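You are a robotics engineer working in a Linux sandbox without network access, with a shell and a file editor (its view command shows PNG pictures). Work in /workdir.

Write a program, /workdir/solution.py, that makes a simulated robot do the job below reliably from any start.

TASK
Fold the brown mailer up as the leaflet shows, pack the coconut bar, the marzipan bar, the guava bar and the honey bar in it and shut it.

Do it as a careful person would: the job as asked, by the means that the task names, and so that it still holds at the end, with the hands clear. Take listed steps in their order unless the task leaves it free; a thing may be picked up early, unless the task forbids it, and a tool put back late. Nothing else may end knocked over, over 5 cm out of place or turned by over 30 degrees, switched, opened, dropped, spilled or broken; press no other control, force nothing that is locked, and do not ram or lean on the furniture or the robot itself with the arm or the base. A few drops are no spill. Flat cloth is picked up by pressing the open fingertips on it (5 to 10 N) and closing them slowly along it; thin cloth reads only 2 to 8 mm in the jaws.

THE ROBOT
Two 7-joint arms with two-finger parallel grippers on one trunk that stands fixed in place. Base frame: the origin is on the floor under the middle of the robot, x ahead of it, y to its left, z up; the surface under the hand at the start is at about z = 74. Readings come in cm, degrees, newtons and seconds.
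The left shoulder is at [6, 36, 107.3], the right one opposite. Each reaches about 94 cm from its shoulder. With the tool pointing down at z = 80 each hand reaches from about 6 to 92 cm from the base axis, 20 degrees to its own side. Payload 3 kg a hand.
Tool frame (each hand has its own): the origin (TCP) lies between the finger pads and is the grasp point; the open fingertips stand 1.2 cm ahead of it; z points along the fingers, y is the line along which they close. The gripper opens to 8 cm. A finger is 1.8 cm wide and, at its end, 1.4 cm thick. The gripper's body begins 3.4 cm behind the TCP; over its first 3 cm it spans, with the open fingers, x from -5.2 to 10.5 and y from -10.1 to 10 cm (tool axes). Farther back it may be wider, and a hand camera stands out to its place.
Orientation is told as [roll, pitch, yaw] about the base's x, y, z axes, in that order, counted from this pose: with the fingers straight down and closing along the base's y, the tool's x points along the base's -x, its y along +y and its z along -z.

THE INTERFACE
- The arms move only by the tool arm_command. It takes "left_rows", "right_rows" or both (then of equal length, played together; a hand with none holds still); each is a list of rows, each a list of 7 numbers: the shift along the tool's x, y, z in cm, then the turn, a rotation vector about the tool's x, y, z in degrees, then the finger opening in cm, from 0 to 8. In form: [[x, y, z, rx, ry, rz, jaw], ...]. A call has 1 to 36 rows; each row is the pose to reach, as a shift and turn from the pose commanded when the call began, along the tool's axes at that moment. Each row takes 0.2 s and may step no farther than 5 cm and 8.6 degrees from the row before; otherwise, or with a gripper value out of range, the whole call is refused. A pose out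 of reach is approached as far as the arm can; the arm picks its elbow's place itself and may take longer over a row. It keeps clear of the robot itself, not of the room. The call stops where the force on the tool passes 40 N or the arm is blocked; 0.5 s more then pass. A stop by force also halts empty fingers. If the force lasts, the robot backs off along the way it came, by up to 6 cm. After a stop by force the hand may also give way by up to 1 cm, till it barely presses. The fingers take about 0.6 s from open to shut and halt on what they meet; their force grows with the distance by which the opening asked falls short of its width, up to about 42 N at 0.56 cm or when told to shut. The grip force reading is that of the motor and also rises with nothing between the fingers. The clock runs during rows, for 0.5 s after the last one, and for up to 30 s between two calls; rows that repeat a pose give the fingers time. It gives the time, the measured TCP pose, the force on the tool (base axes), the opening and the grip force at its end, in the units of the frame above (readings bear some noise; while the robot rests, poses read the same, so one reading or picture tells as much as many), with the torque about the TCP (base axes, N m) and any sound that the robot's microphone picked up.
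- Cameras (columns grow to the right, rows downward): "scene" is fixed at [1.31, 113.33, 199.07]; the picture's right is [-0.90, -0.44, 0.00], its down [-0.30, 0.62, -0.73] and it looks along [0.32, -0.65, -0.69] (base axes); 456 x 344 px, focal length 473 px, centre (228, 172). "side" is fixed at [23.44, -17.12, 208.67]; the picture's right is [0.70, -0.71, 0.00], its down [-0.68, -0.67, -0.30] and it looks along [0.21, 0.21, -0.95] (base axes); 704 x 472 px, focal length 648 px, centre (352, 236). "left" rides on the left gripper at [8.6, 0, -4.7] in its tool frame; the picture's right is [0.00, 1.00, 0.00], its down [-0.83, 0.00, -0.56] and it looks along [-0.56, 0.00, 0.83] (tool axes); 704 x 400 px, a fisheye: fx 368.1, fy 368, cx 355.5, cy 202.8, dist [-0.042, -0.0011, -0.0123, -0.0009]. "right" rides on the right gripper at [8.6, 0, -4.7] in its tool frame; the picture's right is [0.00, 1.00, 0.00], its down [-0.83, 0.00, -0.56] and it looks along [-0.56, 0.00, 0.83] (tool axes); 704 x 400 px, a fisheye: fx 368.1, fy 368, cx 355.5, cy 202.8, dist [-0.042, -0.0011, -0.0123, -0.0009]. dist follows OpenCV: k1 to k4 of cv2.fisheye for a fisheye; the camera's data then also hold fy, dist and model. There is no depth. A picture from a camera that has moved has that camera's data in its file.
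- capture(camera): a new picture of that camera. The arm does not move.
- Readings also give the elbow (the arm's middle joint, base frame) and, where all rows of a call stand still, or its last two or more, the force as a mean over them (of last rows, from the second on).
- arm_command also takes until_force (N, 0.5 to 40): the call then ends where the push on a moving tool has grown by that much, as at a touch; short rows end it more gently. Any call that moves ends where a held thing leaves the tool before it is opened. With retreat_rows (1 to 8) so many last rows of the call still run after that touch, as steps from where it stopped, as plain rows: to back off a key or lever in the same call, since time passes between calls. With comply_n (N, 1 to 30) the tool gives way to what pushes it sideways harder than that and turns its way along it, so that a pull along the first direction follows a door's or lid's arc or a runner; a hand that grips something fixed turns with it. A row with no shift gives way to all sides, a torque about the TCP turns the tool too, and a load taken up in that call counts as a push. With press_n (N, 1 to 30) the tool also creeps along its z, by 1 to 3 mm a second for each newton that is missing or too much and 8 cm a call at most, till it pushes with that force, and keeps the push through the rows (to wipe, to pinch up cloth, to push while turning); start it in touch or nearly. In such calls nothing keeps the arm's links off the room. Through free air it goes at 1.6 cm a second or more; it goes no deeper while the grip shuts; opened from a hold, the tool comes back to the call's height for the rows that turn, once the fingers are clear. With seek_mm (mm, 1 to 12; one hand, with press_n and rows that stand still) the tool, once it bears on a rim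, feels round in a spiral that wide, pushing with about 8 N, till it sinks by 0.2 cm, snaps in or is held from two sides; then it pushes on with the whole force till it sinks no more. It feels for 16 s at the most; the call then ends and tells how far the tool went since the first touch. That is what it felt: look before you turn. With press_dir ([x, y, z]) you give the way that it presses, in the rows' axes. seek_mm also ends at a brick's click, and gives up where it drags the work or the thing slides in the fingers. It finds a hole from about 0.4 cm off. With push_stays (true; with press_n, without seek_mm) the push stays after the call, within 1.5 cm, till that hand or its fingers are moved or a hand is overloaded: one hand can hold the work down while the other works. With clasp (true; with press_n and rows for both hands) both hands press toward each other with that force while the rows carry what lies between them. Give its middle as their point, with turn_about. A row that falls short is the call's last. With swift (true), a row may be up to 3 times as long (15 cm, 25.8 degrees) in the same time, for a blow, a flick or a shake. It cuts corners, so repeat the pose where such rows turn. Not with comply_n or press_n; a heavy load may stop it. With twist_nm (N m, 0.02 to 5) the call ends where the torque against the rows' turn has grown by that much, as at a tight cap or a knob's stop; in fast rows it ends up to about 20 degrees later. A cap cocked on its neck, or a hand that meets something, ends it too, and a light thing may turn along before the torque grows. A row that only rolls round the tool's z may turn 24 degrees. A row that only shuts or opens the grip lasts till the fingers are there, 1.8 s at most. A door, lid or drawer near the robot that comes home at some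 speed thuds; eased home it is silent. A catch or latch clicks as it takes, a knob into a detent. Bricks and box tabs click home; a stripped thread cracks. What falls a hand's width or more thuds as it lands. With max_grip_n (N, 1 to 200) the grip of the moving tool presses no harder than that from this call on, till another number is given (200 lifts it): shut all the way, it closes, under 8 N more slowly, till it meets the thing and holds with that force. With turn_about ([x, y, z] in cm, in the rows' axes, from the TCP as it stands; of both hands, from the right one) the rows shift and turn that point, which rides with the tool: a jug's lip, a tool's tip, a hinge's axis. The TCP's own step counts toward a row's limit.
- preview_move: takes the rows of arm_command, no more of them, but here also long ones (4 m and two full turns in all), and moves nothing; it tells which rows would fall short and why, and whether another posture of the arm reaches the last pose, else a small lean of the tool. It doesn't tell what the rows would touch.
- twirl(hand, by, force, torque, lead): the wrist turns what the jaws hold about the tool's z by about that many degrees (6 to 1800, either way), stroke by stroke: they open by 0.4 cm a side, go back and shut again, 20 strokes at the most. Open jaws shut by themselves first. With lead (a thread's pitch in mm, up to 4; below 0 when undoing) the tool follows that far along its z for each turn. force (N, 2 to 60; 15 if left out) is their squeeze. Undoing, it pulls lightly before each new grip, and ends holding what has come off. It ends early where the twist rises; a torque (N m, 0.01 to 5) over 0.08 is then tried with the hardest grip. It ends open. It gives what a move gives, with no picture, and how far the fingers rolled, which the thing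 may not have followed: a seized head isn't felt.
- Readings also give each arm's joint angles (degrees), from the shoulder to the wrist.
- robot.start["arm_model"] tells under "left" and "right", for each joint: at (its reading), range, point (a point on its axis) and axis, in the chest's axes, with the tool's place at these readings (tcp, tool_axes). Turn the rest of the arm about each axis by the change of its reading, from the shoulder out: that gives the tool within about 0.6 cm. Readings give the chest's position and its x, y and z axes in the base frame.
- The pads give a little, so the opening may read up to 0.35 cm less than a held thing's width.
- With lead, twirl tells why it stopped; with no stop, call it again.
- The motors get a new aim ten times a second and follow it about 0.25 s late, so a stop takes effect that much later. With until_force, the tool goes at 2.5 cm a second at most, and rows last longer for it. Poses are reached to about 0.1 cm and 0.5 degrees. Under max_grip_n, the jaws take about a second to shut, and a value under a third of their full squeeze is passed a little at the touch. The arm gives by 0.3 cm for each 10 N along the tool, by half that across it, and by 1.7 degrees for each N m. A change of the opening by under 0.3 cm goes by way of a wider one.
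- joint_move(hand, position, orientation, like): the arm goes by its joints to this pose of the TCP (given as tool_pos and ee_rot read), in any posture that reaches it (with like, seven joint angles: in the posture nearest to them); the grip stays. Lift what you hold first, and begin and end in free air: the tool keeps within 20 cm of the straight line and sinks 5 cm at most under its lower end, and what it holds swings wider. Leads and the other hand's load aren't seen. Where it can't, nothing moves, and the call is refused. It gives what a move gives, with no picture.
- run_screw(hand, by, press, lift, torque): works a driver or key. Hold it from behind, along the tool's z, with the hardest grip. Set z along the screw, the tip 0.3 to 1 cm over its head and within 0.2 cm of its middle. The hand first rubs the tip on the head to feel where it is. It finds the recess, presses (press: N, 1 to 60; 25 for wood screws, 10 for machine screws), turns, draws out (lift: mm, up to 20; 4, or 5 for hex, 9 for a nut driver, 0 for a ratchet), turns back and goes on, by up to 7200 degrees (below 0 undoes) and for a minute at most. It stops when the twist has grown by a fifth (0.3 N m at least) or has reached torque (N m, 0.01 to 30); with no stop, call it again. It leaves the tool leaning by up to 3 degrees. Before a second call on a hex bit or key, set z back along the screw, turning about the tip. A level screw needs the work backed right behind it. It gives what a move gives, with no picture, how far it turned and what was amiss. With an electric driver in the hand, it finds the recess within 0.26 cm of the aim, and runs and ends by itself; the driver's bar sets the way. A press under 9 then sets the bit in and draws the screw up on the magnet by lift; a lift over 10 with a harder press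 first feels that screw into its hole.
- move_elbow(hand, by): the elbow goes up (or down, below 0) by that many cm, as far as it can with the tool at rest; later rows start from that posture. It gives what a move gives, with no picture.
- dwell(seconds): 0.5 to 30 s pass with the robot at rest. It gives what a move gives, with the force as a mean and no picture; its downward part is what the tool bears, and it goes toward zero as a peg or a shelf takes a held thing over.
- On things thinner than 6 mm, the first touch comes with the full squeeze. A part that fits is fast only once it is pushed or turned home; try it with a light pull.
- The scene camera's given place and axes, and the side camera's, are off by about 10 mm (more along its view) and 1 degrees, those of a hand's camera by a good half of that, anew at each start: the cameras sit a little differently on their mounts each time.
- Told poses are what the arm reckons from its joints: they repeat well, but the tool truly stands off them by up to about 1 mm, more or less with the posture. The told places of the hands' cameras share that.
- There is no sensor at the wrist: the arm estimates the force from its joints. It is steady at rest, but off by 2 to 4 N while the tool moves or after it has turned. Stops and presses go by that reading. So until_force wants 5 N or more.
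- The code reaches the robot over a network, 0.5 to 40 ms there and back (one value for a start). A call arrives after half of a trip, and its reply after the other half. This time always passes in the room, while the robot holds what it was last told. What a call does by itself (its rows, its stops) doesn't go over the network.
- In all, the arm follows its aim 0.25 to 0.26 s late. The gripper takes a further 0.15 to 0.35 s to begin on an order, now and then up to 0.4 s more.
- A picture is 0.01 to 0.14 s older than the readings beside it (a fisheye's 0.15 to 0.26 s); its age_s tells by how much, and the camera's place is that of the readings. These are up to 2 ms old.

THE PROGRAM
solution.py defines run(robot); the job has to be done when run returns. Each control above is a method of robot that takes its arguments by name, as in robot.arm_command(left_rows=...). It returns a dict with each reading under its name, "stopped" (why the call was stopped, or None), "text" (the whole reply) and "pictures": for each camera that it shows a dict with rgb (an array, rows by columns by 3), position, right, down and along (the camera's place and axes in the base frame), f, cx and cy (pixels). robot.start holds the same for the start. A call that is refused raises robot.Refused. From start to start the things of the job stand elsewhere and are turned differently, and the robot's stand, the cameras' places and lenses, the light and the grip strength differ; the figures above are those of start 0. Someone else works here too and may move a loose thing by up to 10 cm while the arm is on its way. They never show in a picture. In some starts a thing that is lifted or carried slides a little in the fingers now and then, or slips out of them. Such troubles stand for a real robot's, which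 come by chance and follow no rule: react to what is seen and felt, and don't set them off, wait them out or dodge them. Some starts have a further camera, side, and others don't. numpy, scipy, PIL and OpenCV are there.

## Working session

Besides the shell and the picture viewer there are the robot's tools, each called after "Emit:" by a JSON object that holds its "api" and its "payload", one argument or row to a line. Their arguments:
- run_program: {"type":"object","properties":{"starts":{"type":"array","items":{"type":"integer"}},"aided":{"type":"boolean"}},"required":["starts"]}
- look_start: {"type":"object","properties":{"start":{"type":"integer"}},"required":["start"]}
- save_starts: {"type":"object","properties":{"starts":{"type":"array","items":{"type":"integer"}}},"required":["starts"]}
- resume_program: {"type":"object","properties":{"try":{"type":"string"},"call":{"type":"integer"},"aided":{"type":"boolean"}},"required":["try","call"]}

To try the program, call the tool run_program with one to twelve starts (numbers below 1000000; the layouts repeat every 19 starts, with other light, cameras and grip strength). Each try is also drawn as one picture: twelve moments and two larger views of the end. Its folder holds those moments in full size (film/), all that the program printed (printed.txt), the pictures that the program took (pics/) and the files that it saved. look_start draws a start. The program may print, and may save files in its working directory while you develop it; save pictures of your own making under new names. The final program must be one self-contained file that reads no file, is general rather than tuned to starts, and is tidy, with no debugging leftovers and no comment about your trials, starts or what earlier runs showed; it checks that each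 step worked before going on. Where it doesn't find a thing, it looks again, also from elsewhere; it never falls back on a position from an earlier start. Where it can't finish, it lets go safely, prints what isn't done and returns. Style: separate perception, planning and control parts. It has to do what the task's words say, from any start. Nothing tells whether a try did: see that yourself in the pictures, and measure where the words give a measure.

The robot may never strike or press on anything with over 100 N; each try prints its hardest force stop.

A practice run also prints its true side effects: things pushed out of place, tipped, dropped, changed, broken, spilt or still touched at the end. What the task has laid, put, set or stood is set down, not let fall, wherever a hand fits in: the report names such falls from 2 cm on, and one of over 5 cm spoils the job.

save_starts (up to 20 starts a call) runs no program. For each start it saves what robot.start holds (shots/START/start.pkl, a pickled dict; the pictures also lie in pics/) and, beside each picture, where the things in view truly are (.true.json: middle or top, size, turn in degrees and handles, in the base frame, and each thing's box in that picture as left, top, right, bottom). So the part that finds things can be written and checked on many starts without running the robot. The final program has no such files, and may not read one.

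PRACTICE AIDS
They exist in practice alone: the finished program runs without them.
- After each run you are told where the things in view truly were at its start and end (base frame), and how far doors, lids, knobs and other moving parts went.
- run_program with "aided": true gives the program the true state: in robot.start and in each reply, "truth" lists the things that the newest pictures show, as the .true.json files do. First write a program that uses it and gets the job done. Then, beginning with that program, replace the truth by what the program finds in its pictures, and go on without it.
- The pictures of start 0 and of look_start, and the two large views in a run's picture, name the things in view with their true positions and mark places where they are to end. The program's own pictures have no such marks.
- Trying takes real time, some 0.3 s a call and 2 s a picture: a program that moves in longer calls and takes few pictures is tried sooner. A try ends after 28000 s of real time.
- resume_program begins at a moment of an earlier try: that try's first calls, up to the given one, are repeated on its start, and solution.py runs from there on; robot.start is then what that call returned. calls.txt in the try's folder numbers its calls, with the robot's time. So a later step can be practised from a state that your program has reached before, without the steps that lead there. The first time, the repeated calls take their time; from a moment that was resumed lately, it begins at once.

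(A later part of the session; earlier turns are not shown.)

View /tmp/end076.png

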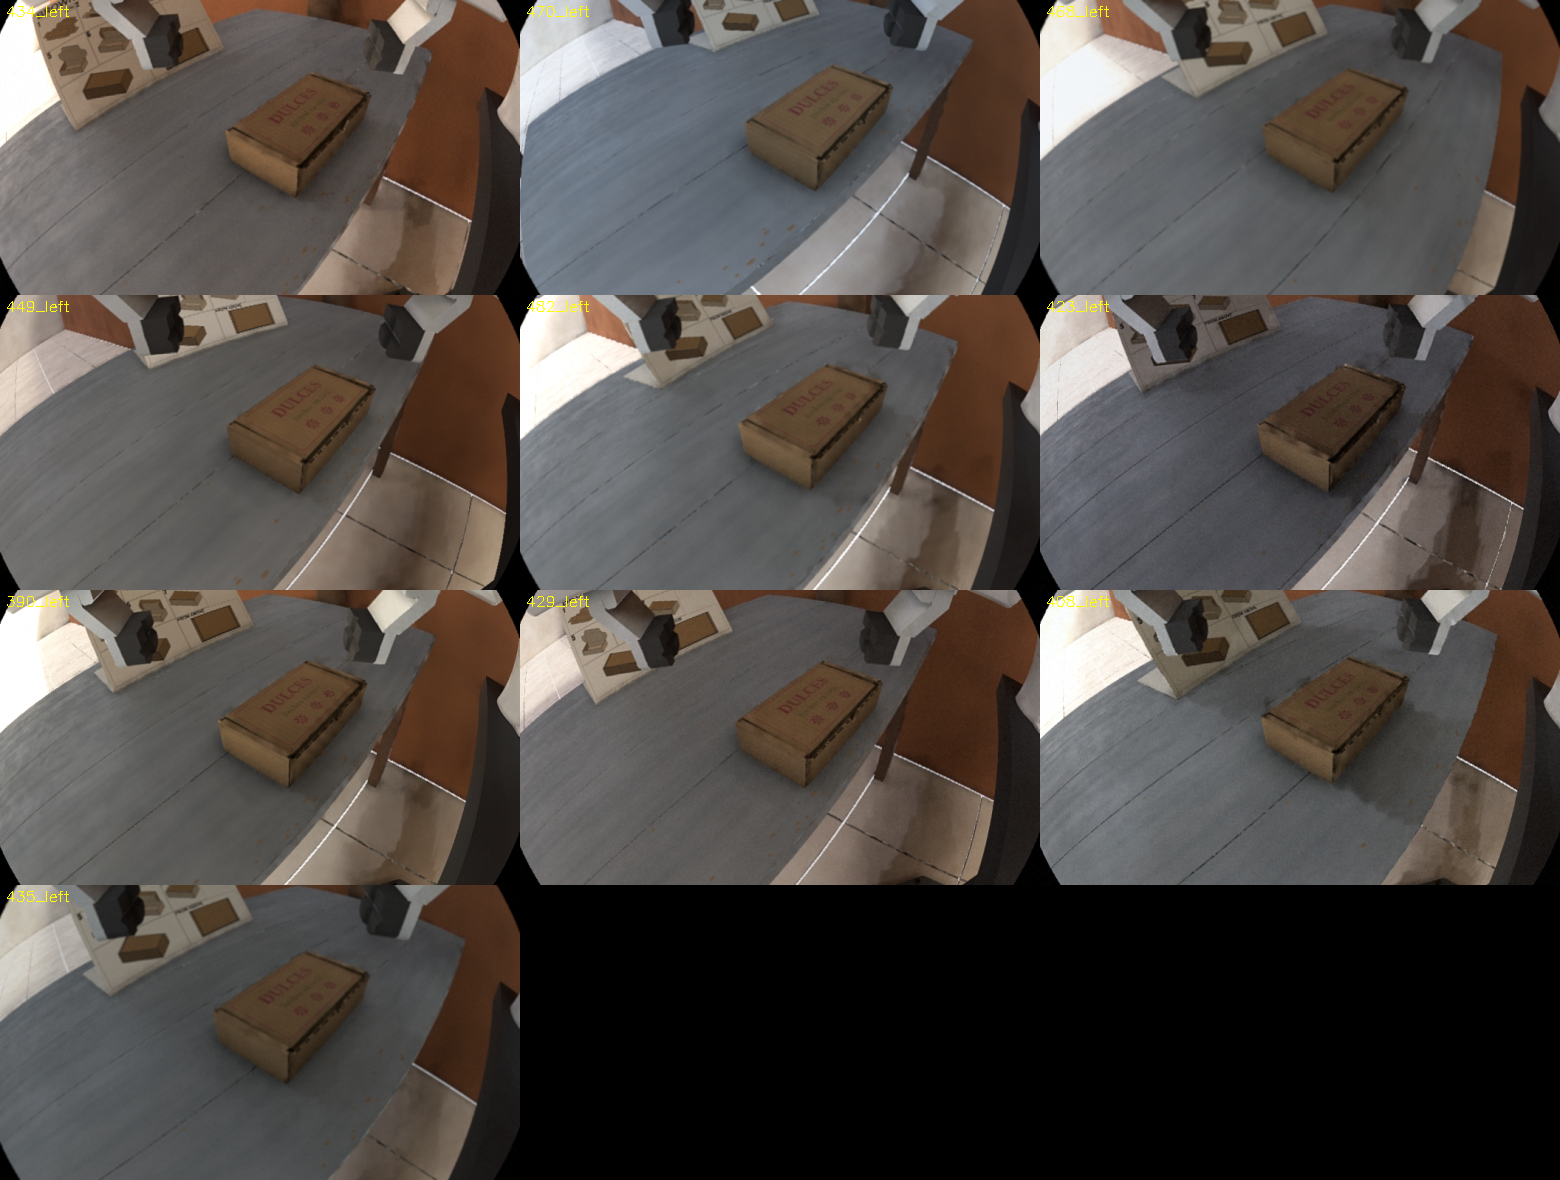

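Emit:
{"api": "run_program", "payload": {
  "starts": [1036,1037,1038,1039,1040,1041,1042,1043,1044]
}}

```text
start 1036: the program ran to its end; ended at 816 s after 460 calls; force stops 6, the hardest at 40 N; side effects: none; picture: runs/077_start1036/film.png
truly, at the start (base frame, cm): brown mailer middle [57.2, 4.3, 74.1], turned 108.0 degrees; coconut bar middle [49.8, 42.6, 74.8], turned 175.0 degrees; brown mailer inside top [56.8, 4.2, 74.3], turned 108.0 degrees; marzipan bar middle [38.1, 21.3, 74.8], turned -152.0 degrees; guava bar middle [46.7, -21.7, 74.8], turned -134.0 degrees; honey bar middle [46.1, -34.7, 74.8], turned 118.0 degrees; brown mailer left inner wall middle [62.6, -12.6, 74.1], turned to 0.0 degrees (shut 90.0, open 0.0); brown mailer right inner wall middle [51.8, 21.3, 74.1], turned to 0.0 degrees (shut 90.0, open 0.0); brown mailer left wall top middle [61.8, -10.0, 74.1], turned to 0.0 degrees (shut 90.0, open 0.0); brown mailer right wall top middle [52.6, 18.7, 74.1], turned to 0.0 degrees (shut 90.0, open 0.0); brown mailer left back ear middle [53.7, -9.1, 74.1], turned to 0.0 degrees (shut 90.0, open 0.0); brown mailer right outer wall middle [53.4, 16.0, 74.1], turned to -0.0 degrees (shut 90.0, open 0.0); brown mailer left outer wall middle [61.0, -7.4, 74.1], turned to -0.0 degrees (shut 90.0, open 0.0); brown mailer right back ear middle [46.5, 13.2, 74.1], turned to 0.0 degrees (shut 90.0, open 0.0); brown mailer right front ear middle [60.7, 17.8, 74.1], turned to -0.0 degrees (shut 90.0, open 0.0); brown mailer left lid wing middle [46.0, -10.2, 74.1], turned to 0.0 degrees (shut 90.0, open 0.0)
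truly, at the end (base frame, cm): brown mailer middle [43.6, 0.1, 74.1], turned -91.0 degrees; coconut bar middle [43.1, 5.7, 75.1], turned 179.0 degrees; brown mailer inside top [44.0, 0.1, 74.3], turned -91.0 degrees; marzipan bar middle [43.0, 1.8, 75.1], turned 179.0 degrees; guava bar middle [42.9, -5.7, 75.1], turned 179.0 degrees; honey bar middle [42.8, -1.8, 75.1], turned 0.0 degrees; brown mailer right wall top middle [43.5, -9.4, 79.1], turned to 89.6 degrees (shut 90.0, open 0.0); brown mailer left wall top middle [43.8, 9.6, 79.1], turned to 89.4 degrees (shut 90.0, open 0.0); brown mailer right front ear middle [40.3, -9.3, 76.7], turned to 89.4 degrees (shut 90.0, open 0.0); brown mailer left front ear middle [40.6, 9.7, 76.7], turned to 89.4 degrees (shut 90.0, open 0.0); brown mailer right outer wall middle [43.5, -9.7, 76.6], turned to 89.4 degrees (shut 90.0, open 0.0); brown mailer left outer wall middle [43.8, 10.0, 76.6], turned to 89.4 degrees (shut 90.0, open 0.0); brown mailer right inner wall middle [43.5, -9.0, 76.7], turned to 89.6 degrees (shut 90.0, open 0.0); brown mailer left lid wing middle [44.0, 8.7, 77.1], turned to 93.4 degrees (shut 90.0, open 0.0); brown mailer left inner wall middle [43.8, 9.3, 76.7], turned to 89.8 degrees (shut 90.0, open 0.0); brown mailer right lid wing middle [43.7, -8.3, 77.1], turned to 100.7 degrees (shut 90.0, open 0.0)
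truly, parts that move: brown mailer left inner wall turns from 90 (shut) to 0 (open) degrees: 0 at the start, 0 to 108.9 on the way, 89.8 at the end; brown mailer right inner wall turns from 90 (shut) to 0 (open) degrees: 0 at the start, 0 to 108.7 on the way, 89.6 at the end; brown mailer left wall top turns from 90 (shut) to 0 (open) degrees: 0 at the start, -0.6 to 95.9 on the way, 89.4 at the end; brown mailer right wall top turns from 90 (shut) to 0 (open) degrees: 0 at the start, 0 to 98.2 on the way, 89.6 at the end; brown mailer left back ear turns from 90 (shut) to 0 (open) degrees: 0 at the start, -3 to 153.9 on the way, 89.4 at the end; brown mailer right outer wall turns from 90 (shut) to 0 (open) degrees: -0 at the start, -0 to 90.4 on the way, 89.4 at the end; brown mailer left outer wall turns from 90 (shut) to 0 (open) degrees: -0 at the start, -0.1 to 90.5 on the way, 89.4 at the end; brown mailer right back ear turns from 90 (shut) to 0 (open) degrees: 0 at the start, -1.3 to 153.1 on the way, 89.4 at the end
Done: the four bars are in the shut mailer.

start 1037: the program ran to its end; ended at 744 s after 390 calls; force stops 0; side effects: none; picture: runs/077_start1037/film.png
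truly, at the start (base frame, cm): brown mailer middle [44.6, -1.1, 74.1], turned -79.0 degrees; coconut bar middle [41.9, 29.4, 74.8], turned 19.0 degrees; brown mailer inside top [45.0, -1.0, 74.3], turned -79.0 degrees; marzipan bar middle [51.6, 22.3, 74.8], turned 94.0 degrees; guava bar middle [47.1, -39.5, 74.8], turned -54.0 degrees; honey bar middle [61.6, -23.1, 74.8], turned 65.0 degrees; brown mailer left lid wing middle [57.4, 12.1, 74.1], turned to 0.0 degrees (shut 90.0, open 0.0); brown mailer right inner wall middle [48.1, -18.5, 74.1], turned to 0.0 degrees (shut 90.0, open 0.0); brown mailer right wall top middle [47.5, -15.9, 74.1], turned to 0.0 degrees (shut 90.0, open 0.0); brown mailer left back ear middle [49.7, 11.9, 74.1], turned to 0.0 degrees (shut 90.0, open 0.0); brown mailer right outer wall middle [47.0, -13.1, 74.1], turned to -0.0 degrees (shut 90.0, open 0.0); brown mailer right back ear middle [54.2, -11.1, 74.1], turned to 0.0 degrees (shut 90.0, open 0.0); brown mailer right front ear middle [39.6, -14.0, 74.1], turned to -0.0 degrees (shut 90.0, open 0.0); brown mailer left inner wall middle [41.1, 16.4, 74.1], turned to 0.0 degrees (shut 90.0, open 0.0); brown mailer left wall top middle [41.7, 13.7, 74.1], turned to 0.0 degrees (shut 90.0, open 0.0); brown mailer tuck flap middle [66.3, 3.2, 74.1], turned to -0.0 degrees (shut 90.0, open 0.0)
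truly, at the end (base frame, cm): brown mailer middle [45.6, 0.4, 74.1], turned -88.0 degrees; coconut bar middle [44.6, 6.1, 75.1], turned 2.0 degrees; brown mailer inside top [46.0, 0.4, 74.3], turned -88.0 degrees; marzipan bar middle [44.9, 2.2, 75.1], turned -178.0 degrees; guava bar middle [45.1, -5.5, 75.1], turned -178.0 degrees; honey bar middle [45.2, -1.6, 75.1], turned 1.0 degrees; brown mailer left wall top middle [45.2, 9.9, 79.1], turned to 89.7 degrees (shut 90.0, open 0.0); brown mailer right wall top middle [46.0, -9.1, 79.0], turned to 91.0 degrees (shut 90.0, open 0.0); brown mailer left front ear middle [42.0, 9.8, 76.7], turned to 89.4 degrees (shut 90.0, open 0.0); brown mailer right front ear middle [42.8, -9.2, 76.7], turned to 89.4 degrees (shut 90.0, open 0.0); brown mailer left outer wall middle [45.2, 10.3, 76.6], turned to 89.4 degrees (shut 90.0, open 0.0); brown mailer right outer wall middle [46.0, -9.4, 76.6], turned to 89.4 degrees (shut 90.0, open 0.0); brown mailer left lid wing middle [45.5, 9.0, 77.1], turned to 93.1 degrees (shut 90.0, open 0.0); brown mailer right lid wing middle [46.2, -8.2, 77.1], turned to 93.3 degrees (shut 90.0, open 0.0); brown mailer left inner wall middle [45.2, 9.5, 76.7], turned to 89.5 degrees (shut 90.0, open 0.0); brown mailer right inner wall middle [46.0, -8.7, 76.7], turned to 88.2 degrees (shut 90.0, open 0.0)
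truly, parts that move: brown mailer left lid wing turns from 90 (shut) to 0 (open) degrees: 0 at the start, 0 to 172 on the way, 93.1 at the end; brown mailer right inner wall turns from 90 (shut) to 0 (open) degrees: 0 at the start, 0 to 111.2 on the way, 88.2 at the end; brown mailer right wall top turns from 90 (shut) to 0 (open) degrees: 0 at the start, 0 to 95.7 on the way, 91 at the end; brown mailer left back ear turns from 90 (shut) to 0 (open) degrees: 0 at the start, -3 to 156.6 on the way, 89.4 at the end; brown mailer right outer wall turns from 90 (shut) to 0 (open) degrees: -0 at the start, -0 to 90.5 on the way, 89.4 at the end; brown mailer right back ear turns from 90 (shut) to 0 (open) degrees: 0 at the start, -1.4 to 156.2 on the way, 89.4 at the end; brown mailer right front ear turns from 90 (shut) to 0 (open) degrees: -0 at the start, -0 to 162.6 on the way, 89.4 at the end; brown mailer left inner wall turns from 90 (shut) to 0 (open) degrees: 0 at the start, 0 to 110.4 on the way, 89.5 at the end
Done: the four bars are in the shut mailer.

start 1038: the program ran to its end; ended at 675 s after 359 calls; force stops 0; side effects: none; picture: runs/077_start1038/film.png
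truly, at the start (base frame, cm): brown mailer middle [41.6, 1.6, 74.1], turned -72.0 degrees; coconut bar middle [41.4, 32.1, 74.8], turned -51.0 degrees; brown mailer inside top [42.0, 1.8, 74.3], turned -72.0 degrees; marzipan bar middle [46.3, 24.1, 74.8], turned 15.0 degrees; guava bar middle [32.7, -29.9, 74.8], turned -153.0 degrees; honey bar middle [55.9, -33.8, 74.8], turned -10.0 degrees; leaflet middle [78.3, 10.0, 87.3], turned -85.0 degrees; brown mailer right inner wall middle [46.9, -15.3, 74.1], turned to 0.0 degrees (shut 90.0, open 0.0); brown mailer left lid wing middle [52.9, 16.2, 74.1], turned to 0.0 degrees (shut 90.0, open 0.0); brown mailer right wall top middle [46.1, -12.8, 74.1], turned to 0.0 degrees (shut 90.0, open 0.0); brown mailer tuck flap middle [62.7, 8.3, 74.1], turned to -0.0 degrees (shut 90.0, open 0.0); brown mailer right back ear middle [52.2, -7.3, 74.1], turned to 0.0 degrees (shut 90.0, open 0.0); brown mailer right outer wall middle [45.3, -10.1, 74.1], turned to -0.0 degrees (shut 90.0, open 0.0); brown mailer lid middle [55.9, 6.2, 74.1], turned to -0.0 degrees (shut 90.0, open 0.0); brown mailer left back ear middle [45.2, 15.0, 74.1], turned to 0.0 degrees (shut 90.0, open 0.0); brown mailer right lid wing middle [59.2, -3.8, 74.1], turned to 0.0 degrees (shut 90.0, open 0.0)
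truly, at the end (base frame, cm): brown mailer middle [44.4, -0.1, 74.1], turned -88.0 degrees; coconut bar middle [43.2, 5.4, 75.1], turned 2.0 degrees; brown mailer inside top [44.8, -0.1, 74.3], turned -88.0 degrees; marzipan bar middle [43.4, 1.6, 75.1], turned 2.0 degrees; guava bar middle [43.9, -5.9, 75.1], turned -178.0 degrees; honey bar middle [43.6, -2.1, 75.1], turned 3.0 degrees; brown mailer left wall top middle [44.1, 9.4, 79.0], turned to 92.1 degrees (shut 90.0, open 0.0); brown mailer right wall top middle [44.7, -9.6, 79.1], turned to 90.1 degrees (shut 90.0, open 0.0); brown mailer left front ear middle [40.9, 9.3, 76.7], turned to 89.4 degrees (shut 90.0, open 0.0); brown mailer right front ear middle [41.5, -9.7, 76.7], turned to 89.4 degrees (shut 90.0, open 0.0); brown mailer left outer wall middle [44.1, 9.7, 76.6], turned to 89.4 degrees (shut 90.0, open 0.0); brown mailer right outer wall middle [44.7, -10.0, 76.6], turned to 89.4 degrees (shut 90.0, open 0.0); brown mailer left lid wing middle [44.3, 8.5, 77.1], turned to 94.5 degrees (shut 90.0, open 0.0); brown mailer left inner wall middle [44.1, 9.0, 76.7], turned to 87.0 degrees (shut 90.0, open 0.0); brown mailer right lid wing middle [44.8, -8.7, 77.1], turned to 92.5 degrees (shut 90.0, open 0.0); brown mailer right inner wall middle [44.7, -9.2, 76.7], turned to 89.1 degrees (shut 90.0, open 0.0)
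truly, parts that move: brown mailer right inner wall turns from 90 (shut) to 0 (open) degrees: 0 at the start, 0 to 108.7 on the way, 89.1 at the end; brown mailer left lid wing turns from 90 (shut) to 0 (open) degrees: 0 at the start, 0 to 172 on the way, 94.5 at the end; brown mailer right wall top turns from 90 (shut) to 0 (open) degrees: 0 at the start, 0 to 98.2 on the way, 90.1 at the end; brown mailer tuck flap turns from 90 (shut) to 0 (open) degrees: -0 at the start, -0 to 97.4 on the way, 86 at the end; brown mailer right back ear turns from 90 (shut) to 0 (open) degrees: 0 at the start, -1.3 to 153.2 on the way, 89.4 at the end; brown mailer right outer wall turns from 90 (shut) to 0 (open) degrees: -0 at the start, -0 to 89.9 on the way, 89.4 at the end; brown mailer lid turns from 90 (shut) to 0 (open) degrees: -0 at the start, -0.5 to 93 on the way, 93 at the end; brown mailer left back ear turns from 90 (shut) to 0 (open) degrees: 0 at the start, -2.7 to 155.7 on the way, 89.4 at the end
Done: the four bars are in the shut mailer.

start 1039: the program ran to its end; ended at 730 s after 409 calls; force stops 1, the hardest at 40 N; side effects: none; picture: runs/077_start1039/film.png
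truly, at the start (base frame, cm): brown mailer middle [50.4, 0.3, 74.1], turned 167.0 degrees; coconut bar middle [42.6, 27.5, 74.8], turned 174.0 degrees; brown mailer inside top [50.3, -0.1, 74.3], turned 167.0 degrees; marzipan bar middle [42.1, 34.1, 74.8], turned -175.0 degrees; guava bar middle [63.4, -31.7, 74.8], turned 122.0 degrees; honey bar middle [41.0, -35.0, 74.8], turned -14.0 degrees; brown mailer front wall middle [52.0, 7.7, 74.1], turned to 0.0 degrees (shut 90.0, open 0.0); brown mailer right front ear middle [40.6, 10.1, 74.1], turned to -0.0 degrees (shut 90.0, open 0.0); brown mailer left front ear middle [63.4, 5.0, 74.1], turned to -0.0 degrees (shut 90.0, open 0.0); brown mailer left lid wing middle [57.3, -16.8, 74.1], turned to 0.0 degrees (shut 90.0, open 0.0); brown mailer left back ear middle [60.2, -9.6, 74.1], turned to 0.0 degrees (shut 90.0, open 0.0); brown mailer right outer wall middle [38.4, 3.0, 74.1], turned to -0.0 degrees (shut 90.0, open 0.0); brown mailer right wall top middle [35.7, 3.6, 74.1], turned to 0.0 degrees (shut 90.0, open 0.0); brown mailer left outer wall middle [62.4, -2.4, 74.1], turned to -0.0 degrees (shut 90.0, open 0.0); brown mailer right inner wall middle [33.0, 4.2, 74.1], turned to 0.0 degrees (shut 90.0, open 0.0); brown mailer lid middle [47.1, -14.4, 74.1], turned to -0.0 degrees (shut 90.0, open 0.0)
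truly, at the end (base frame, cm): brown mailer middle [45.4, 0.2, 74.1], turned -89.0 degrees; coconut bar middle [44.2, 5.6, 75.1], turned -179.0 degrees; brown mailer inside top [45.8, 0.2, 74.3], turned -89.0 degrees; marzipan bar middle [44.2, 1.9, 75.1], turned -179.0 degrees; guava bar middle [44.3, -5.6, 75.1], turned 0.0 degrees; honey bar middle [44.4, -1.8, 75.1], turned 0.0 degrees; brown mailer left wall top middle [45.3, 9.7, 79.1], turned to 90.0 degrees (shut 90.0, open 0.0); brown mailer right wall top middle [45.5, -9.3, 79.0], turned to 92.3 degrees (shut 90.0, open 0.0); brown mailer left front ear middle [42.1, 9.7, 76.7], turned to 89.4 degrees (shut 90.0, open 0.0); brown mailer right front ear middle [42.3, -9.4, 76.7], turned to 89.4 degrees (shut 90.0, open 0.0); brown mailer left outer wall middle [45.3, 10.0, 76.6], turned to 89.4 degrees (shut 90.0, open 0.0); brown mailer right outer wall middle [45.5, -9.7, 76.6], turned to 89.4 degrees (shut 90.0, open 0.0); brown mailer left lid wing middle [45.5, 8.8, 77.1], turned to 93.2 degrees (shut 90.0, open 0.0); brown mailer left inner wall middle [45.3, 9.3, 76.7], turned to 89.2 degrees (shut 90.0, open 0.0); brown mailer right lid wing middle [45.7, -8.4, 77.1], turned to 93.8 degrees (shut 90.0, open 0.0); brown mailer right inner wall middle [45.5, -9.0, 76.7], turned to 86.8 degrees (shut 90.0, open 0.0)
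truly, parts that move: brown mailer front wall turns from 90 (shut) to 0 (open) degrees: 0 at the start, 0 to 101.4 on the way, 84 at the end; brown mailer right front ear turns from 90 (shut) to 0 (open) degrees: -0 at the start, -0 to 166.8 on the way, 89.4 at the end; brown mailer left front ear turns from 90 (shut) to 0 (open) degrees: -0 at the start, -0 to 163.9 on the way, 89.4 at the end; brown mailer left lid wing turns from 90 (shut) to 0 (open) degrees: 0 at the start, 0 to 172 on the way, 93.2 at the end; brown mailer left back ear turns from 90 (shut) to 0 (open) degrees: 0 at the start, -2.5 to 156.2 on the way, 89.4 at the end; brown mailer right outer wall turns from 90 (shut) to 0 (open) degrees: -0 at the start, -0 to 90.4 on the way, 89.4 at the end; brown mailer right wall top turns from 90 (shut) to 0 (open) degrees: 0 at the start, 0 to 98.3 on the way, 92.3 at the end; brown mailer left outer wall turns from 90 (shut) to 0 (open) degrees: -0 at the start, -0.1 to 90.6 on the way, 89.4 at the end
Done: the four bars are in the shut mailer.

start 1040: the program ran to its end; ended at 816 s after 444 calls; force stops 2, the hardest at 40 N; side effects: none; picture: runs/077_start1040/film.png
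truly, at the start (base frame, cm): brown mailer middle [56.4, -19.1, 74.1], turned 45.0 degrees; coconut bar middle [52.0, 12.0, 74.8], turned 111.0 degrees; brown mailer inside top [56.1, -18.9, 74.3], turned 45.0 degrees; marzipan bar middle [68.5, 8.8, 74.8], turned -145.0 degrees; guava bar middle [57.1, -51.2, 74.8], turned -175.0 degrees; honey bar middle [77.8, -47.0, 74.8], turned 58.0 degrees; brown mailer right lid wing middle [53.1, -1.0, 74.1], turned to 0.0 degrees (shut 90.0, open 0.0); brown mailer tuck flap middle [40.8, -3.5, 74.1], turned to -0.0 degrees (shut 90.0, open 0.0); brown mailer lid middle [45.8, -8.5, 74.1], turned to -0.0 degrees (shut 90.0, open 0.0); brown mailer right back ear middle [59.4, -5.6, 74.1], turned to 0.0 degrees (shut 90.0, open 0.0); brown mailer left inner wall middle [43.8, -31.7, 74.1], turned to 0.0 degrees (shut 90.0, open 0.0); brown mailer left wall top middle [45.7, -29.8, 74.1], turned to 0.0 degrees (shut 90.0, open 0.0); brown mailer left outer wall middle [47.7, -27.8, 74.1], turned to -0.0 degrees (shut 90.0, open 0.0); brown mailer left front ear middle [53.4, -32.7, 74.1], turned to -0.0 degrees (shut 90.0, open 0.0); brown mailer back wall middle [51.0, -13.8, 74.1], turned to -0.0 degrees (shut 90.0, open 0.0); brown mailer left back ear middle [42.8, -22.1, 74.1], turned to 0.0 degrees (shut 90.0, open 0.0)
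truly, at the end (base frame, cm): brown mailer middle [47.6, -0.7, 74.1], turned -95.0 degrees; marzipan bar middle [46.4, 1.1, 75.1], turned 176.0 degrees; guava bar middle [46.3, -6.4, 75.1], turned 177.0 degrees; honey bar middle [46.5, -2.6, 75.1], turned -5.0 degrees; brown mailer left wall top middle [48.4, 8.8, 79.1], turned to 87.7 degrees (shut 90.0, open 0.0); brown mailer right wall top middle [46.9, -10.2, 79.1], turned to 90.1 degrees (shut 90.0, open 0.0); brown mailer left front ear middle [45.2, 9.1, 76.7], turned to 89.4 degrees (shut 90.0, open 0.0); brown mailer right front ear middle [43.7, -9.9, 76.7], turned to 89.3 degrees (shut 90.0, open 0.0); brown mailer left outer wall middle [48.4, 9.2, 76.6], turned to 89.4 degrees (shut 90.0, open 0.0); brown mailer right outer wall middle [46.8, -10.5, 76.6], turned to 89.4 degrees (shut 90.0, open 0.0); brown mailer left inner wall middle [48.4, 8.4, 76.7], turned to 91.4 degrees (shut 90.0, open 0.0); brown mailer left lid wing middle [48.6, 7.9, 77.1], turned to 93.5 degrees (shut 90.0, open 0.0); brown mailer right lid wing middle [47.2, -9.3, 77.1], turned to 93.6 degrees (shut 90.0, open 0.0); brown mailer right inner wall middle [46.9, -9.8, 76.7], turned to 89.1 degrees (shut 90.0, open 0.0); brown mailer left back ear middle [51.4, 8.6, 76.5], turned to 89.4 degrees (shut 90.0, open 0.0); brown mailer right back ear middle [49.8, -10.4, 76.5], turned to 89.4 degrees (shut 90.0, open 0.0)
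truly, parts that move: brown mailer right lid wing turns from 90 (shut) to 0 (open) degrees: 0 at the start, 0 to 172 on the way, 93.6 at the end; brown mailer tuck flap turns from 90 (shut) to 0 (open) degrees: -0 at the start, -0 to 97.6 on the way, 85 at the end; brown mailer lid turns from 90 (shut) to 0 (open) degrees: -0 at the start, -0.9 to 93.8 on the way, 93.8 at the end; brown mailer right back ear turns from 90 (shut) to 0 (open) degrees: 0 at the start, -1.3 to 151.8 on the way, 89.4 at the end; brown mailer left inner wall turns from 90 (shut) to 0 (open) degrees: 0 at the start, 0 to 110.4 on the way, 91.4 at the end; brown mailer left wall top turns from 90 (shut) to 0 (open) degrees: 0 at the start, -0.5 to 96.4 on the way, 87.7 at the end; brown mailer left outer wall turns from 90 (shut) to 0 (open) degrees: -0 at the start, -0 to 90.5 on the way, 89.4 at the end; brown mailer left front ear turns from 90 (shut) to 0 (open) degrees: -0 at the start, -0 to 164.6 on the way, 89.4 at the end
Done: the four bars are in the shut mailer.

start 1041: the program ran to its end; ended at 809 s after 433 calls; force stops 0; side effects: none; picture: runs/077_start1041/film.png
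truly, at the start (base frame, cm): brown mailer middle [49.3, -9.1, 74.1], turned 163.0 degrees; coconut bar middle [34.8, 14.3, 74.8], turned 128.0 degrees; brown mailer inside top [49.2, -9.5, 74.3], turned 163.0 degrees; marzipan bar middle [50.1, 32.2, 74.8], turned 33.0 degrees; guava bar middle [65.2, -25.5, 74.8], turned 35.0 degrees; honey bar middle [37.0, -39.2, 74.8], turned -133.0 degrees; brown mailer left front ear middle [62.7, -5.3, 74.1], turned to -0.0 degrees (shut 90.0, open 0.0); brown mailer front wall middle [51.5, -1.9, 74.1], turned to 0.0 degrees (shut 90.0, open 0.0); brown mailer left lid wing middle [55.0, -26.6, 74.1], turned to 0.0 degrees (shut 90.0, open 0.0); brown mailer tuck flap middle [42.9, -30.3, 74.1], turned to -0.0 degrees (shut 90.0, open 0.0); brown mailer lid middle [45.0, -23.5, 74.1], turned to -0.0 degrees (shut 90.0, open 0.0); brown mailer left back ear middle [58.4, -19.6, 74.1], turned to 0.0 degrees (shut 90.0, open 0.0); brown mailer left outer wall middle [61.1, -12.7, 74.1], turned to -0.0 degrees (shut 90.0, open 0.0); brown mailer left wall top middle [63.8, -13.5, 74.1], turned to 0.0 degrees (shut 90.0, open 0.0); brown mailer back wall middle [47.1, -16.4, 74.1], turned to -0.0 degrees (shut 90.0, open 0.0); brown mailer left inner wall middle [66.4, -14.2, 74.1], turned to 0.0 degrees (shut 90.0, open 0.0)
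truly, at the end (base frame, cm): brown mailer middle [46.7, 0.0, 74.1], turned -89.0 degrees; coconut bar middle [45.3, 5.6, 75.1], turned -178.0 degrees; brown mailer inside top [47.1, 0.0, 74.3], turned -89.0 degrees; marzipan bar middle [45.3, 1.8, 75.1], turned 2.0 degrees; guava bar middle [45.9, -5.8, 75.1], turned 1.0 degrees; honey bar middle [45.5, -1.9, 75.1], turned -178.0 degrees; brown mailer right wall top middle [46.9, -9.5, 79.1], turned to 82.2 degrees (shut 90.0, open 0.0); brown mailer left wall top middle [46.4, 9.5, 79.1], turned to 89.8 degrees (shut 90.0, open 0.0); brown mailer right front ear middle [43.7, -9.6, 76.7], turned to 89.4 degrees (shut 90.0, open 0.0); brown mailer left front ear middle [43.2, 9.4, 76.7], turned to 89.4 degrees (shut 90.0, open 0.0); brown mailer right outer wall middle [46.9, -9.8, 76.6], turned to 89.4 degrees (shut 90.0, open 0.0); brown mailer left outer wall middle [46.4, 9.9, 76.6], turned to 89.4 degrees (shut 90.0, open 0.0); brown mailer right inner wall middle [46.9, -9.1, 76.8], turned to 96.9 degrees (shut 90.0, open 0.0); brown mailer right lid wing middle [47.1, -8.6, 77.1], turned to 92.9 degrees (shut 90.0, open 0.0); brown mailer left lid wing middle [46.7, 8.6, 77.1], turned to 93.6 degrees (shut 90.0, open 0.0); brown mailer left inner wall middle [46.4, 9.1, 76.7], turned to 89.4 degrees (shut 90.0, open 0.0)
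truly, parts that move: brown mailer left front ear turns from 90 (shut) to 0 (open) degrees: -0 at the start, -0 to 163.4 on the way, 89.4 at the end; brown mailer front wall turns from 90 (shut) to 0 (open) degrees: 0 at the start, 0 to 101.4 on the way, 83.4 at the end; brown mailer left lid wing turns from 90 (shut) to 0 (open) degrees: 0 at the start, 0 to 172 on the way, 93.6 at the end; brown mailer tuck flap turns from 90 (shut) to 0 (open) degrees: -0 at the start, -0 to 101.6 on the way, 85.4 at the end; brown mailer lid turns from 90 (shut) to 0 (open) degrees: -0 at the start, -0.4 to 93.6 on the way, 93.5 at the end; brown mailer left back ear turns from 90 (shut) to 0 (open) degrees: 0 at the start, -3 to 156.6 on the way, 89.4 at the end; brown mailer left outer wall turns from 90 (shut) to 0 (open) degrees: -0 at the start, -0.1 to 90.1 on the way, 89.4 at the end; brown mailer left wall top turns from 90 (shut) to 0 (open) degrees: 0 at the start, -0.6 to 98.6 on the way, 89.8 at the end
Done: the four bars are in the shut mailer.

start 1042: the program ran to its end; ended at 746 s after 382 calls; force stops 1, the hardest at 40 N; side effects: none; picture: runs/077_start1042/film.png
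truly, at the start (base frame, cm): brown mailer middle [39.9, -3.7, 74.1], turned -33.0 degrees; coconut bar middle [32.7, 22.7, 74.8], turned -132.0 degrees; brown mailer inside top [40.1, -3.3, 74.3], turned -33.0 degrees; marzipan bar middle [64.5, 25.0, 74.8], turned -175.0 degrees; guava bar middle [45.0, -50.2, 74.8], turned -98.0 degrees; honey bar middle [45.4, -23.9, 74.8], turned 11.0 degrees; brown mailer tuck flap middle [51.8, 15.0, 74.1], turned to -0.0 degrees (shut 90.0, open 0.0); brown mailer right lid wing middle [56.9, 3.5, 74.1], turned to 0.0 degrees (shut 90.0, open 0.0); brown mailer lid middle [48.0, 9.0, 74.1], turned to -0.0 degrees (shut 90.0, open 0.0); brown mailer back wall middle [44.0, 2.8, 74.1], turned to -0.0 degrees (shut 90.0, open 0.0); brown mailer right back ear middle [53.8, -3.7, 74.1], turned to 0.0 degrees (shut 90.0, open 0.0); brown mailer left lid wing middle [39.3, 14.7, 74.1], turned to 0.0 degrees (shut 90.0, open 0.0); brown mailer right front ear middle [45.8, -16.2, 74.1], turned to -0.0 degrees (shut 90.0, open 0.0); brown mailer right inner wall middle [54.9, -13.2, 74.1], turned to 0.0 degrees (shut 90.0, open 0.0); brown mailer right wall top middle [52.6, -11.8, 74.1], turned to 0.0 degrees (shut 90.0, open 0.0); brown mailer right outer wall middle [50.3, -10.3, 74.1], turned to -0.0 degrees (shut 90.0, open 0.0)
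truly, at the end (base frame, cm): brown mailer middle [46.0, -0.1, 74.1], turned -89.0 degrees; coconut bar middle [44.8, 5.5, 75.1], turned 1.0 degrees; brown mailer inside top [46.4, -0.1, 74.3], turned -89.0 degrees; marzipan bar middle [45.0, 1.7, 75.1], turned -179.0 degrees; guava bar middle [44.9, -5.9, 75.1], turned -179.0 degrees; honey bar middle [44.9, -2.1, 75.1], turned 1.0 degrees; brown mailer left wall top middle [45.9, 9.4, 79.1], turned to 89.5 degrees (shut 90.0, open 0.0); brown mailer right wall top middle [46.1, -9.6, 79.0], turned to 92.4 degrees (shut 90.0, open 0.0); brown mailer left front ear middle [42.7, 9.4, 76.7], turned to 89.4 degrees (shut 90.0, open 0.0); brown mailer right front ear middle [42.9, -9.6, 76.7], turned to 89.4 degrees (shut 90.0, open 0.0); brown mailer left outer wall middle [45.9, 9.8, 76.6], turned to 89.4 degrees (shut 90.0, open 0.0); brown mailer right outer wall middle [46.1, -9.9, 76.6], turned to 89.4 degrees (shut 90.0, open 0.0); brown mailer right lid wing middle [46.2, -8.7, 77.1], turned to 93.7 degrees (shut 90.0, open 0.0); brown mailer left lid wing middle [46.1, 8.4, 77.1], turned to 96.2 degrees (shut 90.0, open 0.0); brown mailer left inner wall middle [45.9, 9.1, 76.7], turned to 89.7 degrees (shut 90.0, open 0.0); brown mailer right inner wall middle [46.1, -9.2, 76.7], turned to 86.7 degrees (shut 90.0, open 0.0)
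truly, parts that move: brown mailer tuck flap turns from 90 (shut) to 0 (open) degrees: -0 at the start, -0 to 100.5 on the way, 86.4 at the end; brown mailer right lid wing turns from 90 (shut) to 0 (open) degrees: 0 at the start, 0 to 172 on the way, 93.7 at the end; brown mailer lid turns from 90 (shut) to 0 (open) degrees: -0 at the start, -0.4 to 92.7 on the way, 92.7 at the end; brown mailer back wall turns from 90 (shut) to 0 (open) degrees: -0 at the start, -0.1 to 90.1 on the way, 90 at the end; brown mailer right back ear turns from 90 (shut) to 0 (open) degrees: 0 at the start, -1.3 to 152.5 on the way, 89.4 at the end; brown mailer left lid wing turns from 90 (shut) to 0 (open) degrees: 0 at the start, 0 to 172 on the way, 96.2 at the end; brown mailer right front ear turns from 90 (shut) to 0 (open) degrees: -0 at the start, -0 to 167 on the way, 89.4 at the end; brown mailer right inner wall turns from 90 (shut) to 0 (open) degrees: 0 at the start, 0 to 106.5 on the way, 86.7 at the end
Done: the four bars are in the shut mailer.

start 1043: the program ran to its end; ended at 816 s after 446 calls; force stops 1, the hardest at 40 N; side effects: none; picture: runs/077_start1043/film.png
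truly, at the start (base frame, cm): brown mailer middle [67.2, -23.5, 74.1], turned 52.0 degrees; coconut bar middle [68.9, 12.0, 74.8], turned -151.0 degrees; brown mailer inside top [66.8, -23.3, 74.3], turned 52.0 degrees; marzipan bar middle [59.5, 8.7, 74.8], turned -178.0 degrees; guava bar middle [50.2, -42.6, 74.8], turned -112.0 degrees; honey bar middle [45.8, -34.3, 74.8], turned 19.0 degrees; brown mailer right lid wing middle [61.8, -5.9, 74.1], turned to 0.0 degrees (shut 90.0, open 0.0); brown mailer left inner wall middle [56.1, -37.4, 74.1], turned to 0.0 degrees (shut 90.0, open 0.0); brown mailer right back ear middle [68.6, -9.7, 74.1], turned to 0.0 degrees (shut 90.0, open 0.0); brown mailer left wall top middle [57.8, -35.3, 74.1], turned to 0.0 degrees (shut 90.0, open 0.0); brown mailer left outer wall middle [59.5, -33.1, 74.1], turned to -0.0 degrees (shut 90.0, open 0.0); brown mailer left back ear middle [54.0, -28.0, 74.1], turned to 0.0 degrees (shut 90.0, open 0.0); brown mailer right inner wall middle [78.2, -9.6, 74.1], turned to 0.0 degrees (shut 90.0, open 0.0); brown mailer right wall top middle [76.6, -11.7, 74.1], turned to 0.0 degrees (shut 90.0, open 0.0); brown mailer right outer wall middle [74.8, -13.9, 74.1], turned to -0.0 degrees (shut 90.0, open 0.0); brown mailer left front ear middle [65.7, -37.3, 74.1], turned to -0.0 degrees (shut 90.0, open 0.0)
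truly, at the end (base frame, cm): brown mailer middle [48.5, 0.5, 74.1], turned -89.0 degrees; coconut bar middle [47.3, 6.1, 75.1], turned -179.0 degrees; brown mailer inside top [48.9, 0.5, 74.3], turned -89.0 degrees; marzipan bar middle [47.6, 2.2, 75.1], turned -178.0 degrees; brown mailer left wall top middle [48.3, 10.0, 79.1], turned to 89.8 degrees (shut 90.0, open 0.0); brown mailer right wall top middle [48.7, -9.1, 79.1], turned to 89.5 degrees (shut 90.0, open 0.0); brown mailer left front ear middle [45.1, 9.9, 76.7], turned to 89.4 degrees (shut 90.0, open 0.0); brown mailer right front ear middle [45.5, -9.1, 76.7], turned to 89.4 degrees (shut 90.0, open 0.0); brown mailer left outer wall middle [48.3, 10.3, 76.6], turned to 89.4 degrees (shut 90.0, open 0.0); brown mailer right outer wall middle [48.7, -9.4, 76.6], turned to 89.4 degrees (shut 90.0, open 0.0); brown mailer left lid wing middle [48.6, 9.0, 77.1], turned to 94.2 degrees (shut 90.0, open 0.0); brown mailer left inner wall middle [48.3, 9.6, 76.7], turned to 89.4 degrees (shut 90.0, open 0.0); brown mailer right lid wing middle [48.9, -8.1, 77.1], turned to 93.4 degrees (shut 90.0, open 0.0); brown mailer right inner wall middle [48.7, -8.7, 76.7], turned to 89.6 degrees (shut 90.0, open 0.0); brown mailer left back ear middle [51.3, 10.0, 76.5], turned to 89.4 degrees (shut 90.0, open 0.0); brown mailer right back ear middle [51.7, -9.0, 76.5], turned to 89.4 degrees (shut 90.0, open 0.0)
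truly, parts that move: brown mailer right lid wing turns from 90 (shut) to 0 (open) degrees: 0 at the start, 0 to 172 on the way, 93.4 at the end; brown mailer left inner wall turns from 90 (shut) to 0 (open) degrees: 0 at the start, 0 to 108.7 on the way, 89.4 at the end; brown mailer right back ear turns from 90 (shut) to 0 (open) degrees: 0 at the start, -1.4 to 155.1 on the way, 89.4 at the end; brown mailer left wall top turns from 90 (shut) to 0 (open) degrees: 0 at the start, -0.5 to 97.4 on the way, 89.8 at the end; brown mailer left outer wall turns from 90 (shut) to 0 (open) degrees: -0 at the start, -0 to 89.9 on the way, 89.4 at the end; brown mailer left back ear turns from 90 (shut) to 0 (open) degrees: 0 at the start, -2.6 to 154.7 on the way, 89.4 at the end; brown mailer right inner wall turns from 90 (shut) to 0 (open) degrees: 0 at the start, 0 to 112.4 on the way, 89.6 at the end; brown mailer right wall top turns from 90 (shut) to 0 (open) degrees: 0 at the start, 0 to 96.2 on the way, 89.5 at the end
Done: the four bars are in the shut mailer.

start 1044: the program ran to its end; ended at 799 s after 441 calls; force stops 3, the hardest at 40 N; side effects: none; picture: runs/077_start1044/film.png
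truly, at the start (base frame, cm): brown mailer middle [41.2, -14.3, 74.1], turned 128.0 degrees; coconut bar middle [45.3, 6.7, 74.8], turned -75.0 degrees; brown mailer inside top [40.9, -14.6, 74.3], turned 128.0 degrees; marzipan bar middle [50.2, 18.3, 74.8], turned -11.0 degrees; guava bar middle [34.7, -42.3, 74.8], turned 129.0 degrees; honey bar middle [65.1, -30.1, 74.8], turned -137.0 degrees; leaflet middle [80.1, -2.3, 87.3], turned -88.0 degrees; brown mailer left lid wing middle [35.6, -31.9, 74.1], turned to 0.0 degrees (shut 90.0, open 0.0); brown mailer left back ear middle [42.5, -28.2, 74.1], turned to 0.0 degrees (shut 90.0, open 0.0); brown mailer lid middle [29.3, -23.6, 74.1], turned to -0.0 degrees (shut 90.0, open 0.0); brown mailer left wall top middle [50.4, -26.3, 74.1], turned to -0.0 degrees (shut 90.0, open 0.0); brown mailer left outer wall middle [48.7, -24.1, 74.1], turned to -0.0 degrees (shut 90.0, open 0.0); brown mailer left inner wall middle [52.1, -28.4, 74.1], turned to 0.0 degrees (shut 90.0, open 0.0); brown mailer back wall middle [35.2, -19.0, 74.1], turned to -0.0 degrees (shut 90.0, open 0.0); brown mailer tuck flap middle [23.7, -27.9, 74.1], turned to -0.0 degrees (shut 90.0, open 0.0); brown mailer left front ear middle [54.2, -19.0, 74.1], turned to -0.0 degrees (shut 90.0, open 0.0)
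truly, at the end (base frame, cm): brown mailer middle [45.8, 0.6, 74.1], turned -86.0 degrees; coconut bar middle [44.2, 6.1, 75.1], turned 5.0 degrees; brown mailer inside top [46.2, 0.6, 74.3], turned -86.0 degrees; marzipan bar middle [44.6, 2.3, 75.1], turned 4.0 degrees; guava bar middle [45.2, -5.3, 75.1], turned 5.0 degrees; honey bar middle [44.8, -1.5, 75.1], turned -175.0 degrees; brown mailer right wall top middle [46.5, -8.9, 79.0], turned to 90.7 degrees (shut 90.0, open 0.0); brown mailer left wall top middle [45.1, 10.1, 79.1], turned to 89.8 degrees (shut 90.0, open 0.0); brown mailer right front ear middle [43.3, -9.1, 76.7], turned to 89.4 degrees (shut 90.0, open 0.0); brown mailer left front ear middle [41.9, 9.8, 76.7], turned to 89.4 degrees (shut 90.0, open 0.0); brown mailer right outer wall middle [46.5, -9.2, 76.6], turned to 89.4 degrees (shut 90.0, open 0.0); brown mailer left outer wall middle [45.1, 10.4, 76.6], turned to 89.4 degrees (shut 90.0, open 0.0); brown mailer right lid wing middle [46.6, -8.0, 77.1], turned to 92.1 degrees (shut 90.0, open 0.0); brown mailer left lid wing middle [45.4, 9.2, 77.1], turned to 91.8 degrees (shut 90.0, open 0.0); brown mailer right inner wall middle [46.5, -8.5, 76.7], turned to 88.5 degrees (shut 90.0, open 0.0); brown mailer left inner wall middle [45.1, 9.7, 76.7], turned to 89.3 degrees (shut 90.0, open 0.0)
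truly, parts that move: brown mailer left lid wing turns from 90 (shut) to 0 (open) degrees: 0 at the start, 0 to 172 on the way, 91.8 at the end; brown mailer left back ear turns from 90 (shut) to 0 (open) degrees: 0 at the start, -3.6 to 154.5 on the way, 89.4 at the end; brown mailer lid turns from 90 (shut) to 0 (open) degrees: -0 at the start, -0.5 to 93.4 on the way, 93.4 at the end; brown mailer left wall top turns from 90 (shut) to 0 (open) degrees: -0 at the start, -0.5 to 95.4 on the way, 89.8 at the end; brown mailer left outer wall turns from 90 (shut) to 0 (open) degrees: -0 at the start, -0 to 90 on the way, 89.4 at the end; brown mailer left inner wall turns from 90 (shut) to 0 (open) degrees: 0 at the start, 0 to 109.8 on the way, 89.3 at the end; brown mailer back wall turns from 90 (shut) to 0 (open) degrees: -0 at the start, -0.1 to 89.3 on the way, 89.2 at the end; brown mailer tuck flap turns from 90 (shut) to 0 (open) degrees: -0 at the start, -0 to 107.3 on the way, 85.5 at the end
Done: the four bars are in the shut mailer.
```

```bash
cd /workdir; cat dev/seat.py; awk '/^def roll_side/,/^def side_of|^# /' src/c_planning.py | head -90; awk '/^def crease_wing/,/^def shut_lid/' src/c_planning.py
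```

```text
import re,sys,glob
for d in sorted(sum([glob.glob(f'/workdir/runs/{b}_start*') for b in sys.argv[1:]],[])):
    t=open(d+'/log.txt').read()
    for st,h in(('lock the right','r'),('lock the left','l')):
        m=re.search(r'== \d+ '+st+r'.*?(?=\n==|\Z)',t,re.S)
        if not m: continue
        L=m.group(0).split('\n'); out=[]; on=False
        for l in L:
            g=re.match(r'\s+\.\d+/(\d+) .*?'+h+r'\[(-?\d+),(-?\d+),(-?\d+)\]j([\d.]+)',l)
            if g and g.group(1)=='8': on=True
            if on and 'click' in l: out.append('CLICK')
            if on and 'limit' in l: out.append('STOP')
            if on and g:
                if float(g.group(5))>2.8: break
                out.append(f'{g.group(5)}/{g.group(4)}')
        print(d[-7:],h,*out)
def roll_side(box, side, curled):
    """Push the side flap upright and roll it over the ears; one that is already `curled` is stroked inward."""
    finger = partial(inner_finger, box, side)

    def push(angle):
        return finger(*on_panel((BASE_X, HALF_CARD - 1), angle, 10.4), 0)

    def bend(angle):
        x, z = on_panel((9.5, 5.1), angle, 4.3)
        return finger(x, z, 9.3 - x)

    if curled:
        over = [Move({side: [finger(17, 11, 4.1), finger(16, 5.7, 4.1)]}, settle=True),
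                Move({side: [finger(5.2, 5.7, 4.1), bend(178)]}, step=0.6, wait=1)]
    else:
        over = [Move({side: [finger(21.5, 11, 0), finger(21.2, 1.2, 0)]}, settle=True),
                Move({side: [push(angle) for angle in (12, 18, 27, *range(35, 86, 10), 93)]}, step=1),
                Move({side: [bend(angle) for angle in (*range(105, 166, 15), 178)]}, step=0.5, wait=1)]
    return over + squeeze(box, side, (3.6, 4.25), (3.2, 3.3), (2.6, 2.5), (2.2, 2.45), (1.8, 2.45), (1.45, 2.5))


def seat_tab(box, side, pinch):
    """Pinch the rolled wall's foot to a width that brings it over the slot, and press it home with the palm."""
    return [*squeeze(box, side, (2.3, 2), (2.3, 1.1), (1.8, 1.1), (1.35, 1.1)),
            Move({side: astride(box, side, 1, 1.15)._replace(jaw=pinch)}, wait=4),
            Move({side: astride(box, side, 1, 1.15)}, wait=3),
            Move({side: astride(box, side, 1, 0.15)}, step=0.2, wait=1)]


def leave_side(box, side):
    return [Move({side: astride(box, side, 3, 0.6)}, wait=2),
            Move({side: [astride(box, side, 3, 7), box.hand((22 * side, -5, 12), -90)]}, settle=True)]


# Bars ------------------------------------------------------------------------
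def crease_wing(mailer, side):
    """Sweep a wing round to the lid's inside and pinch the two together."""
    back, lid = mailer.folds["back"], mailer.folds["lid"]
    box = mailer.frame.moved(0, np.clip((WALL * unit(back) + 5.5 * unit(back + lid))[0], 0.3, 1.2))

    def finger(x, y, jaw, z=10.5):
        return box.hand((x * side, y, z), outward(side), (55 * side, 0), (0, side * (jaw + FINGER) / 2), jaw)

    def sweep(angle, jaw):
        x, y = behind_flap(angle, 3, (0.52, 0.7))
        return finger(8.7 + x, BASE_Y - y, jaw)

    return [Move({side: [finger(20, 7.2, 0, 14), finger(12.2, 7.2, 0)]}, settle=True),
            Move({side: [sweep(angle, 0) for angle in range(0, 61, 15)]
                  + [sweep(60, jaw) for jaw in range(1, 6)]}, step=0.8, wait=1),
            Move({side: [sweep(angle, 5) for angle in range(75, 136, 15)]
                  + [finger(6.5, 3, 2.6), finger(6.5, 4.3, 0)]}, step=0.6, wait=3),
            Move({side: finger(6.5, 0.2, 8)}, wait=4),
            Move({side: [finger(13, 0.2, 8, 13), finger(20, -2, 8, 17)]}, settle=True)]


def shut_lid(mailer):
```

```bash
cd /workdir && head -3 runs/077_start1041/calls.txt | cut -c1-400; grep -n -i "click" runs/077_start1041/calls.txt | cut -c1-300
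```

```text
1 2.2 s arm_command
2 2.2 s capture
3 2.3 s capture
```

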